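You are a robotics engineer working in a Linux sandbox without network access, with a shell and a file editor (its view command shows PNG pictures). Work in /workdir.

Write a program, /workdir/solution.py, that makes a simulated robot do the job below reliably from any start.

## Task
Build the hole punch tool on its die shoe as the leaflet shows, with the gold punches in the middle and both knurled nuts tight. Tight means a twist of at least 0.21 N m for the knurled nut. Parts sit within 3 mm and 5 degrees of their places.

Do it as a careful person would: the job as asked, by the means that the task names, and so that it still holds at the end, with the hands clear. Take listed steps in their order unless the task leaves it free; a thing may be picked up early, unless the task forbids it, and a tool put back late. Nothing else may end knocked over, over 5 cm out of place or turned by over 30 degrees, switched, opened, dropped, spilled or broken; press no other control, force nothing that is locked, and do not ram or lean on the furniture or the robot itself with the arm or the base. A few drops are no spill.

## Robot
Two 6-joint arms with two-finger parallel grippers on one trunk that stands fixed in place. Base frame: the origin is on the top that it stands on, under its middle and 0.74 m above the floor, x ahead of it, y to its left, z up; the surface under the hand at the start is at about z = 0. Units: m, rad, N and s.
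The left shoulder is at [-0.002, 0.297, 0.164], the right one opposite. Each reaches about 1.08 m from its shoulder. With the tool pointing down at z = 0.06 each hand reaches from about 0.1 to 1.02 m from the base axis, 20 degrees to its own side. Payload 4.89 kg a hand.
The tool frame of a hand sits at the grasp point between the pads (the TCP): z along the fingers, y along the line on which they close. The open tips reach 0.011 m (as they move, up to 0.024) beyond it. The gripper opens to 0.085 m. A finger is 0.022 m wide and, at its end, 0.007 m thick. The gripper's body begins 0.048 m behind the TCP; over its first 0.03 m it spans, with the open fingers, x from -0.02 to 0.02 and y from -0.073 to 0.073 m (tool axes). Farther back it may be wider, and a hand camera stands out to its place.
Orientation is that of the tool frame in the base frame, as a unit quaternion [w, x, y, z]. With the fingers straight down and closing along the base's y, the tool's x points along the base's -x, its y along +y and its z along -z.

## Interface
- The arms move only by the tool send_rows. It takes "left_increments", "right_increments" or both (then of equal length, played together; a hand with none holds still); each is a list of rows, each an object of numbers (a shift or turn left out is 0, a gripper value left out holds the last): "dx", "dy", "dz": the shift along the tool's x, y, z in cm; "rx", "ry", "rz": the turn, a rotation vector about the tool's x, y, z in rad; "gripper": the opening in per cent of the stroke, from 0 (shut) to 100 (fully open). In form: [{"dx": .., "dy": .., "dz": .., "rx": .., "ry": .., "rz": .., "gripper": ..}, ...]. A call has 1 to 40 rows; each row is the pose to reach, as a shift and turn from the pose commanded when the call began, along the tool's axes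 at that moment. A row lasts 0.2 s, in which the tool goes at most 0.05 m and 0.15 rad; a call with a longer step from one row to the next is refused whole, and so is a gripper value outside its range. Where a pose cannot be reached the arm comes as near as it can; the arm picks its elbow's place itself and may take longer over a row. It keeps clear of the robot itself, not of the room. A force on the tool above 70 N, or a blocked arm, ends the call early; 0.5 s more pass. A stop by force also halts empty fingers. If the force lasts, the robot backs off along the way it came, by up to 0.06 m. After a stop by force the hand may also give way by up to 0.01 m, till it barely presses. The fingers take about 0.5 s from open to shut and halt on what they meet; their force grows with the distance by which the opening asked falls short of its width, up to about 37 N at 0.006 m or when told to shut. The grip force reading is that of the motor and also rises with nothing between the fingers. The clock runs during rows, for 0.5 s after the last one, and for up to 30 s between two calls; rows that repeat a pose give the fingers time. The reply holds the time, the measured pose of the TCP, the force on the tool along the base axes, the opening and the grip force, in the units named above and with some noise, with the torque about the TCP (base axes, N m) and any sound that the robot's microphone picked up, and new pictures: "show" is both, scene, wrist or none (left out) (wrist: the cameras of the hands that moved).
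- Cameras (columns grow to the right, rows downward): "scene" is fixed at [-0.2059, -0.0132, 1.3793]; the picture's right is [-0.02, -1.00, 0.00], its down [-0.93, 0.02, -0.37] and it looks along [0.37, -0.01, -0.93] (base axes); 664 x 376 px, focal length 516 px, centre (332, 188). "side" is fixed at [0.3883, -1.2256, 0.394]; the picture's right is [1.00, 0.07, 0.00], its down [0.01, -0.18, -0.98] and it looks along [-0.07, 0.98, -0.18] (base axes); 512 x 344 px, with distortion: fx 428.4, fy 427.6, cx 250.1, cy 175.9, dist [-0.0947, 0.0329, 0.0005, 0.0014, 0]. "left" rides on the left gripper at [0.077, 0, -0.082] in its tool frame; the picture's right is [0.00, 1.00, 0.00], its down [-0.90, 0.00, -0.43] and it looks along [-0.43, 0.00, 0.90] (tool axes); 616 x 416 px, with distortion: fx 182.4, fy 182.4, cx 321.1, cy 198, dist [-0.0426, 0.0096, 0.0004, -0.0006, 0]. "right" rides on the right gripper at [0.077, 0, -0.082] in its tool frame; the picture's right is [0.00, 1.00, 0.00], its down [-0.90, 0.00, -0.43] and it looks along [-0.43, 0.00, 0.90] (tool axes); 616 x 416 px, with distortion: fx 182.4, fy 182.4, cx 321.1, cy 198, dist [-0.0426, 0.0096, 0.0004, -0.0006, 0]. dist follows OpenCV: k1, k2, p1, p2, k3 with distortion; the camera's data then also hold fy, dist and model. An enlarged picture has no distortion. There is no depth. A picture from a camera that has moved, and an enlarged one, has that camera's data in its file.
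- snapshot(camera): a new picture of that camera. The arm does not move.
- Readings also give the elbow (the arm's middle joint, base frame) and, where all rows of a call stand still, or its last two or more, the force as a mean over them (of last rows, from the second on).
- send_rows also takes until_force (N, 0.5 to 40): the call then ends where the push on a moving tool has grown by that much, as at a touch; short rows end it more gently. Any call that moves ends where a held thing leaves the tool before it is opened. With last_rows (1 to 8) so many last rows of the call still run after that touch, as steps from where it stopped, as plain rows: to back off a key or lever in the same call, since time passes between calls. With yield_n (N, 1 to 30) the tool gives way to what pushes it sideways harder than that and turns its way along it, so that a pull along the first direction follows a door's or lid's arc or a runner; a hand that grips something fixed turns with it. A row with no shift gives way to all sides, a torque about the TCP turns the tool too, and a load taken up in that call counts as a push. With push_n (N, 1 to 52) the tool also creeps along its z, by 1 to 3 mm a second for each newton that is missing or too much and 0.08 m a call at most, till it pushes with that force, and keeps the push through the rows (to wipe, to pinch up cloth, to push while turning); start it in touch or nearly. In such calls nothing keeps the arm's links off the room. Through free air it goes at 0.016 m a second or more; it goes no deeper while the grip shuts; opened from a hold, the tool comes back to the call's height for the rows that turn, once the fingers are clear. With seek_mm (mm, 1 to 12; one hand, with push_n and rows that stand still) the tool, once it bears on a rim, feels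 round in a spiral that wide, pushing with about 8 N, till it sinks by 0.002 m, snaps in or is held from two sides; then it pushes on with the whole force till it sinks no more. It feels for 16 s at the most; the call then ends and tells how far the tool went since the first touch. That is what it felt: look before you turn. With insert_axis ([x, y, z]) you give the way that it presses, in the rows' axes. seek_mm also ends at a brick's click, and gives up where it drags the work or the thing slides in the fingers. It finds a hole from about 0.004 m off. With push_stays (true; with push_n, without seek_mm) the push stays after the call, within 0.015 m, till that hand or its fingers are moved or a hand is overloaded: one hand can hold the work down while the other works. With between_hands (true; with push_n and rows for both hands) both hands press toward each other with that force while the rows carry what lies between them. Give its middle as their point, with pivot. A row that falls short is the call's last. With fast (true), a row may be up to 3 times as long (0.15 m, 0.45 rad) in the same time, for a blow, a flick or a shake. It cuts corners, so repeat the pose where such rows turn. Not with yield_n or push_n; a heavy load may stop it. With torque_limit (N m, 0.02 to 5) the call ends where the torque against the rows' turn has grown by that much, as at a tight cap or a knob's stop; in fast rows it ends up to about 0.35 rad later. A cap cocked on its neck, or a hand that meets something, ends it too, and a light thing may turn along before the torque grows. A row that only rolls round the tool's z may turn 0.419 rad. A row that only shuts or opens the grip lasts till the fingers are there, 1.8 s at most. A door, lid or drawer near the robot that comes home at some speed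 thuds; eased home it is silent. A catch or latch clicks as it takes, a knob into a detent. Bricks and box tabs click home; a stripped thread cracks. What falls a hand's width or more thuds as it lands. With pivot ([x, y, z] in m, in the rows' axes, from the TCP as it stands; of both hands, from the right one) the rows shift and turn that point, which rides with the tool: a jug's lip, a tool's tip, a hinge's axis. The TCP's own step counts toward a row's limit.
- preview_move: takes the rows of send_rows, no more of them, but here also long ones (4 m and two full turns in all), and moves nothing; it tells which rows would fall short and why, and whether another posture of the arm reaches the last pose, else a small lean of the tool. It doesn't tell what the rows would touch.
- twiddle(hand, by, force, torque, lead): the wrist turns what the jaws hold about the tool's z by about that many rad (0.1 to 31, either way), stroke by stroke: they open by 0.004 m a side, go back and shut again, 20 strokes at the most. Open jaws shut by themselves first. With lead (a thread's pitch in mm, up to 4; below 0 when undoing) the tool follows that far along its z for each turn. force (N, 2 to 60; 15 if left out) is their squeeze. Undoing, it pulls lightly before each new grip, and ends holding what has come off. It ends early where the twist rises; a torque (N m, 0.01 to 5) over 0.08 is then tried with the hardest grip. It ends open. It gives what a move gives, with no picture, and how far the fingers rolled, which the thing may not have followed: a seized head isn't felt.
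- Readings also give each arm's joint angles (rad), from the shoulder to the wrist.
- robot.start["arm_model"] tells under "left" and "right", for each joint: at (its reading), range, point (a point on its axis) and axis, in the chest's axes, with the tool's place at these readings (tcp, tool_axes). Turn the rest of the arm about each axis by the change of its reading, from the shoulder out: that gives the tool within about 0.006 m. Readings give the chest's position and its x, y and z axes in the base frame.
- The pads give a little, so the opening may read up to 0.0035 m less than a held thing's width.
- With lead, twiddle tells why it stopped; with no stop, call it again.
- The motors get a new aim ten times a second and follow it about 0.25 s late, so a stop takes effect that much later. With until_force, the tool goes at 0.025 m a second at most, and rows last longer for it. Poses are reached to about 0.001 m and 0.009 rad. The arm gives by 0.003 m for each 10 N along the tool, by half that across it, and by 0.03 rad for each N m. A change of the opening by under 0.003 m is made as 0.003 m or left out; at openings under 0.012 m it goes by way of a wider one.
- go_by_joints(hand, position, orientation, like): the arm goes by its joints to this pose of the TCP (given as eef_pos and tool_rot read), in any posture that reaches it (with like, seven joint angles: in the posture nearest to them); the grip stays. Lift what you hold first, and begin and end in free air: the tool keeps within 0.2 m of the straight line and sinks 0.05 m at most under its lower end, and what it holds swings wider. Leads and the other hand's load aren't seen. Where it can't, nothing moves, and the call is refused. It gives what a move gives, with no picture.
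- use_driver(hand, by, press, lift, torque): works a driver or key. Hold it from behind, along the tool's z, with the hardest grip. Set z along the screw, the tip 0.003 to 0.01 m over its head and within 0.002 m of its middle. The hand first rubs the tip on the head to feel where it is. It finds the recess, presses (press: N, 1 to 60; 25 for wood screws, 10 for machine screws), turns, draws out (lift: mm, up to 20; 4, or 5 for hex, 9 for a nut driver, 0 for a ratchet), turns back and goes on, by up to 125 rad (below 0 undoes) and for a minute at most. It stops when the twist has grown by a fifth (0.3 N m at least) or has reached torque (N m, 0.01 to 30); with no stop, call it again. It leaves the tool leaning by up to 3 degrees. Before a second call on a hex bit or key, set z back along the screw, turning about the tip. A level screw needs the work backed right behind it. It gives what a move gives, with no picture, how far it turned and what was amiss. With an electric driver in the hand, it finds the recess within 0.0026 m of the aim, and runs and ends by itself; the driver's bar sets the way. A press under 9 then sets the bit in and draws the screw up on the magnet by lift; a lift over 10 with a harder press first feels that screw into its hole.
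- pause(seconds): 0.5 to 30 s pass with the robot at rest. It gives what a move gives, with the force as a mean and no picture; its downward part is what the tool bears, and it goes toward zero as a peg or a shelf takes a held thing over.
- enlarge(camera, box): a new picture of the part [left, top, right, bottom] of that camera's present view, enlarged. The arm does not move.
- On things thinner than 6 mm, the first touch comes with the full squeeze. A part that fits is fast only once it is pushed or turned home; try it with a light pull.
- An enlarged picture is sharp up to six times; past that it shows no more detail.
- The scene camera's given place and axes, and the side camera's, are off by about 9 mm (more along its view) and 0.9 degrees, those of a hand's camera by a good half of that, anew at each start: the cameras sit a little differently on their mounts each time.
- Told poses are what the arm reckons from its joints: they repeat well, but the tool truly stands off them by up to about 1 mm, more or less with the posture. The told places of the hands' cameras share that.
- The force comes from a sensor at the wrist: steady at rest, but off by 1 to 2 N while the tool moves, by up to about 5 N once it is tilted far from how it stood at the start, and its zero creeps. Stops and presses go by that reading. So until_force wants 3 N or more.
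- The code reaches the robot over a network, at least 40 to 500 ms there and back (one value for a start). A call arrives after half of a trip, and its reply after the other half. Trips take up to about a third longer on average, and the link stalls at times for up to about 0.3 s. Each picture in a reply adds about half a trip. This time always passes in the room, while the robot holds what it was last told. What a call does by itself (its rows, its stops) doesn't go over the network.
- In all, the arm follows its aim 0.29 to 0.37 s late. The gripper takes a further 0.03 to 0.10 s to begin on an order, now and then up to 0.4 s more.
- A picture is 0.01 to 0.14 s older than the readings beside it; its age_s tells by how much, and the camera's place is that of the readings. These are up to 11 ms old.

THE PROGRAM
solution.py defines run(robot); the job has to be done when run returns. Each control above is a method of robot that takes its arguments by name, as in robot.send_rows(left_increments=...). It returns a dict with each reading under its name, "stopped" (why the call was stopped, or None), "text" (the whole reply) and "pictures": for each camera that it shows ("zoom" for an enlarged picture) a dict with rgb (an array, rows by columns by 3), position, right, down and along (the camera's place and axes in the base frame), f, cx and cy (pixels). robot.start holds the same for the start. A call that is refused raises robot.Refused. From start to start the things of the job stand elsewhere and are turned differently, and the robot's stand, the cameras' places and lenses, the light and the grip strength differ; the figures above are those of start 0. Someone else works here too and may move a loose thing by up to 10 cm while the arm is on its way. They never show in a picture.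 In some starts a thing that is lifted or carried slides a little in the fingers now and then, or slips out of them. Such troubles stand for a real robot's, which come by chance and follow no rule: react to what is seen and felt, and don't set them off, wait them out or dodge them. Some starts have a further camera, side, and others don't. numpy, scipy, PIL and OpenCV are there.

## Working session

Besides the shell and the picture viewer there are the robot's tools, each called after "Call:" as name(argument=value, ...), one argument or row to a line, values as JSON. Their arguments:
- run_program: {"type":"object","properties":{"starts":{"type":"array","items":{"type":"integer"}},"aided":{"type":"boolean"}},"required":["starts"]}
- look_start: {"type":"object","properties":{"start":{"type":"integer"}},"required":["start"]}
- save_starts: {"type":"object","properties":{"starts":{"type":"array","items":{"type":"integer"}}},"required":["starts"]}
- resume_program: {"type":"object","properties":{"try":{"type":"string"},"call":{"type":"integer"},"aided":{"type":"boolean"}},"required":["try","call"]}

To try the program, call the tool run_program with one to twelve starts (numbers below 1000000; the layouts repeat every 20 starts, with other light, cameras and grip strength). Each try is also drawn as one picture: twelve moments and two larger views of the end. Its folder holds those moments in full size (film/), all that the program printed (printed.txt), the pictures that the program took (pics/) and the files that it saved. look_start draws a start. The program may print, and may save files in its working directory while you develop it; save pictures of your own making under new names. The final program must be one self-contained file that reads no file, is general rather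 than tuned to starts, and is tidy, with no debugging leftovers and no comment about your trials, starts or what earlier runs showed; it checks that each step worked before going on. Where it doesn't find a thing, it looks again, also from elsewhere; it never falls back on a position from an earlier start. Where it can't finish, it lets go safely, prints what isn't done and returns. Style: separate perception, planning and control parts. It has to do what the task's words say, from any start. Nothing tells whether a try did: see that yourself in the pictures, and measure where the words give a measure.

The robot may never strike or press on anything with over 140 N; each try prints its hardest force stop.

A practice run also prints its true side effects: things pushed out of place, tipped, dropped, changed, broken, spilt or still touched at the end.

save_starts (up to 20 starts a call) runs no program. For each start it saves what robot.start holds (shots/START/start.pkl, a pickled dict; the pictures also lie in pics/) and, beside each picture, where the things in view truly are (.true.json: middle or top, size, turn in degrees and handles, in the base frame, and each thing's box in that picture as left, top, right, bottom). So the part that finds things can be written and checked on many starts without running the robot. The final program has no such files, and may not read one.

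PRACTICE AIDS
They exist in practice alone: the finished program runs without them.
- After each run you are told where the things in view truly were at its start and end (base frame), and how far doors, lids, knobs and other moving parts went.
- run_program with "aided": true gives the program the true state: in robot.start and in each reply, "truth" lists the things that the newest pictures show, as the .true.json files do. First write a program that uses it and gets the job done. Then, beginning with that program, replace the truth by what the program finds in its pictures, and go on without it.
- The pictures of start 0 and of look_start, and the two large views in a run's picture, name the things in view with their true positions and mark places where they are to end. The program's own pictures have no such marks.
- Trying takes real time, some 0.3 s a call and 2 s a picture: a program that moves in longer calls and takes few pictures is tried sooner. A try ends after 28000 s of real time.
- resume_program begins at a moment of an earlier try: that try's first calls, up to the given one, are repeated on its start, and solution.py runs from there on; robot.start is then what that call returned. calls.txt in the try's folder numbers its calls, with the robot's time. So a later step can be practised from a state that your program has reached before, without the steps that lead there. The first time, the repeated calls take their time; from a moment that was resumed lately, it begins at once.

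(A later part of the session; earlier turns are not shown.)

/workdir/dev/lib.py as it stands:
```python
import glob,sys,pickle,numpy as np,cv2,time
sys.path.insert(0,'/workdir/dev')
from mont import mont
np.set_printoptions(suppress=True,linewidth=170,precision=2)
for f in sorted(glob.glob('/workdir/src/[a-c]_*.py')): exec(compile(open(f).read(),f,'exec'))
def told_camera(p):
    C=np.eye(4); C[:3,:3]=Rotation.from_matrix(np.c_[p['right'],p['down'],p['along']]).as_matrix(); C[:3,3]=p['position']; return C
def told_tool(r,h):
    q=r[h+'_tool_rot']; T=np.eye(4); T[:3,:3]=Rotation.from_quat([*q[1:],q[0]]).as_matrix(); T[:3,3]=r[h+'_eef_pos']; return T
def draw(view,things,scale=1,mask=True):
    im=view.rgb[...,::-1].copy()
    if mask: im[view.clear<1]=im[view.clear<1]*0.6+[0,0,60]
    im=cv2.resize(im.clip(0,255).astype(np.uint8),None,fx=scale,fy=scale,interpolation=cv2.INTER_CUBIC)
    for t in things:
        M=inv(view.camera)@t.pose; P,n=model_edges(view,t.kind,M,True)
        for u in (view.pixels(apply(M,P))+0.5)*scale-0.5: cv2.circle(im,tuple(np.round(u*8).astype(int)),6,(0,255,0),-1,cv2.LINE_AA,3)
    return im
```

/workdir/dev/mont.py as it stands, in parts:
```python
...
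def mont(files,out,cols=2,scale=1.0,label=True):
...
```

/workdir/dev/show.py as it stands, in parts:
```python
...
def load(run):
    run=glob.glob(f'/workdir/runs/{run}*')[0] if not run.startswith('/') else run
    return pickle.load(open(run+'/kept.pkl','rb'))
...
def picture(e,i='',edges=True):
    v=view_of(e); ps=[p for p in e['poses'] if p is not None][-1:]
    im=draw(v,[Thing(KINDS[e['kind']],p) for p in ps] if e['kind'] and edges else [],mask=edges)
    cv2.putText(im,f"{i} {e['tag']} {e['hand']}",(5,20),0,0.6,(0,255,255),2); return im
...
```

Call:
run_program(
  starts=[4,7],
  aided=true,
)

```text
start 4: the program ran to its end; ended at 368 s after 227 calls; force stops 0; side effects: none; picture: runs/019_start4/film.png
truly, at the start (base frame, m): black die plate middle [0.199, 0.26, 0.006], turned -112.0 degrees; silver guide plate middle [0.282, 0.281, 0.006], turned -90.0 degrees; blue head plate middle [0.415, 0.193, 0.005], turned -72.0 degrees; thin black punch middle [0.309, -0.229, 0.024], turned -76.0 degrees; thick gold punch middle [0.327, -0.299, 0.024], turned -76.0 degrees; thick gold punch middle [0.3, -0.194, 0.024], turned -76.0 degrees; thin black punch middle [0.318, -0.264, 0.024], turned -76.0 degrees; red die spring middle [0.191, -0.134, 0.023], turned -68.0 degrees; red die spring middle [0.218, -0.201, 0.023], turned -68.0 degrees; knurled nut middle [0.141, -0.154, 0.017], turned -68.0 degrees; knurled nut middle [0.168, -0.221, 0.017], turned -68.0 degrees; leaflet middle [0.602, -0.064, 0.133], turned -95.0 degrees
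truly, at the end (base frame, m): black die plate middle [0.199, 0.26, 0.006], turned -112.0 degrees; silver guide plate middle [0.282, 0.281, 0.006], turned -90.0 degrees; blue head plate middle [0.415, 0.193, 0.005], turned -72.0 degrees; thin black punch middle [0.309, -0.229, 0.024], turned -76.0 degrees; thick gold punch middle [0.329, -0.233, 0.05], turned -75.0 degrees; thick gold punch middle [0.3, -0.194, 0.024], turned -75.0 degrees; thin black punch middle [0.318, -0.264, 0.024], turned -76.0 degrees; red die spring middle [0.25, -0.096, 0.015], turned -66.0 degrees; red die spring middle [0.278, -0.05, 0.015], turned -69.0 degrees; knurled nut middle [0.288, -0.086, 0.009], turned 87.0 degrees; knurled nut middle [0.253, -0.062, 0.009], turned -80.0 degrees; punch block middle [0.314, -0.246, 0.015], turned -76.0 degrees; parts board middle [0.181, -0.177, 0.011], turned -68.0 degrees; leaflet middle [0.602, -0.064, 0.133], turned -95.0 degrees

start 7: the program ran to its end; ended at 418 s after 241 calls; force stops 0; side effects: none; picture: runs/019_start7/film.png
truly, at the start (base frame, m): black die plate middle [0.22, 0.234, 0.006], turned -98.0 degrees; silver guide plate middle [0.321, 0.26, 0.006], turned -112.0 degrees; blue head plate middle [0.453, 0.28, 0.005], turned -102.0 degrees; thin black punch middle [0.4, -0.231, 0.024], turned -71.0 degrees; thick gold punch middle [0.424, -0.299, 0.024], turned -71.0 degrees; thick gold punch middle [0.388, -0.197, 0.024], turned -71.0 degrees; thin black punch middle [0.412, -0.265, 0.024], turned -71.0 degrees; red die spring middle [0.181, -0.134, 0.023], turned -56.0 degrees; red die spring middle [0.222, -0.193, 0.023], turned -56.0 degrees; knurled nut middle [0.137, -0.164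, 0.017], turned -56.0 degrees; knurled nut middle [0.177, -0.224, 0.017], turned -56.0 degrees; leaflet middle [0.617, 0.04, 0.133], turned -94.0 degrees; punch block middle [0.406, -0.248, 0.015], turned -71.0 degrees
truly, at the end (base frame, m):
```

```bash
cd /workdir && grep -h -E "^drop|SETB" runs/019_start*/notes.txt | sed -E "s/'name': '[a-z ]+', //g; s/'box': \[[^]]*\]//g" | cut -c1-260; python3 dev/show.py 019_start4 side; cp pics/m.png pics/m2.png; cat > /tmp/s.py <<'E'
import sys; sys.path.insert(0,'/workdir/dev')
from show import *
ims=[]
for s in (4,7):
    K=load(f'019_start{s}')
    last=None
    for i,e in enumerate(K):
        if e['tag']=='close' and K[i-1]['tag']=='zoom': ims.append(picture(e,f'{s}:{i}',False))
    ims.append(picture([e for e in K if e['tag']=='survey'][-1],s,False))
mont(ims,'/workdir/pics/m.png',4,0.6)
E
python3 /tmp/s.py
```

```text
drop red die spring [ 0.3  -0.06  0.16] [{'centre': [0.251, -0.095, 0.015], 'size': [0.024, 0.024, 0.03], 'yaw': -65.0, 'tilt': 0, 'foot_top_z': [0.0, 0.03]}]
drop red die spring [0.31 0.02 0.16] [{'centre': [0.278, -0.05, 0.015], 'size': [0.024, 0.024, 0.03], 'yaw': -65.0, 'tilt': 0, 'foot_top_z': [0.0, 0.03]}]
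drop thick gold punch [ 0.33 -0.16  0.18] [{'centre': [0.329, -0.233, 0.05], 'size': [0.014, 0.014, 0.04], 'yaw': -75.0, 'tilt': 0, 'foot_top_z': [0.03, 0.07]}]
drop thick gold punch [ 0.31 -0.13  0.18] [{'centre': [0.3, -0.194, 0.024], 'size': [0.014, 0.014, 0.04], 'yaw': -75.0, 'tilt': 0, 'foot_top_z': [0.004, 0.044]}]
SETBACK touched on the way down
SETBACK touched on the way down
drop knurled nut [ 0.33 -0.04  0.15] [{'centre': [0.288, -0.086, 0.009], 'size': [0.03, 0.03, 0.017], 'yaw': 87.0, 'tilt': 180, 'foot_top_z': [0.0, 0.017]}]
drop knurled nut [ 0.28 -0.    0.15] [{'centre': [0.253, -0.062, 0.009], 'size': [0.03, 0.03, 0.017], 'yaw': -80.0, 'tilt': 0, 'foot_top_z': [0.0, 0.017]}]
drop red die spring [ 0.28 -0.12  0.16] [{'centre': [0.332, -0.112, 0.011], 'size': [0.024, 0.024, 0.03], 'yaw': -74.0, 'tilt': 90, 'foot_top_z': [-0.005, 0.027]}]
drop red die spring [ 0.24 -0.05  0.16] [{'centre': [0.176, -0.096, 0.019], 'size': [0.024, 0.024, 0.03], 'yaw': -57.0, 'tilt': 90, 'foot_top_z': [0.003, 0.035]}]
drop thick gold punch [ 0.39 -0.21  0.18] [{'centre': [0.521, -0.303, 0.006], 'size': [0.014, 0.014, 0.04], 'yaw': -29.0, 'tilt': 83, 'foot_top_z': [-0.006, 0.019]}]
drop thick gold punch [0.33 0.03 0.18] [{'centre': [0.242, 0.135, 0.006], 'size': [0.014, 0.014, 0.04], 'yaw': -74.0, 'tilt': 83, 'foot_top_z': [-0.006, 0.018]}]
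drop thin black punch [ 0.35 -0.07  0.18] [{'centre': [0.352, -0.076, 0.02], 'size': [0.014, 0.014, 0.04], 'yaw': -175.0, 'tilt': 180, 'foot_top_z': [0.0, 0.04]}]
drop thin black punch [ 0.35 -0.01  0.18] []
drop knurled nut [ 0.27 -0.07  0.15] []
drop knurled nut [ 0.21 -0.16  0.15] []
```

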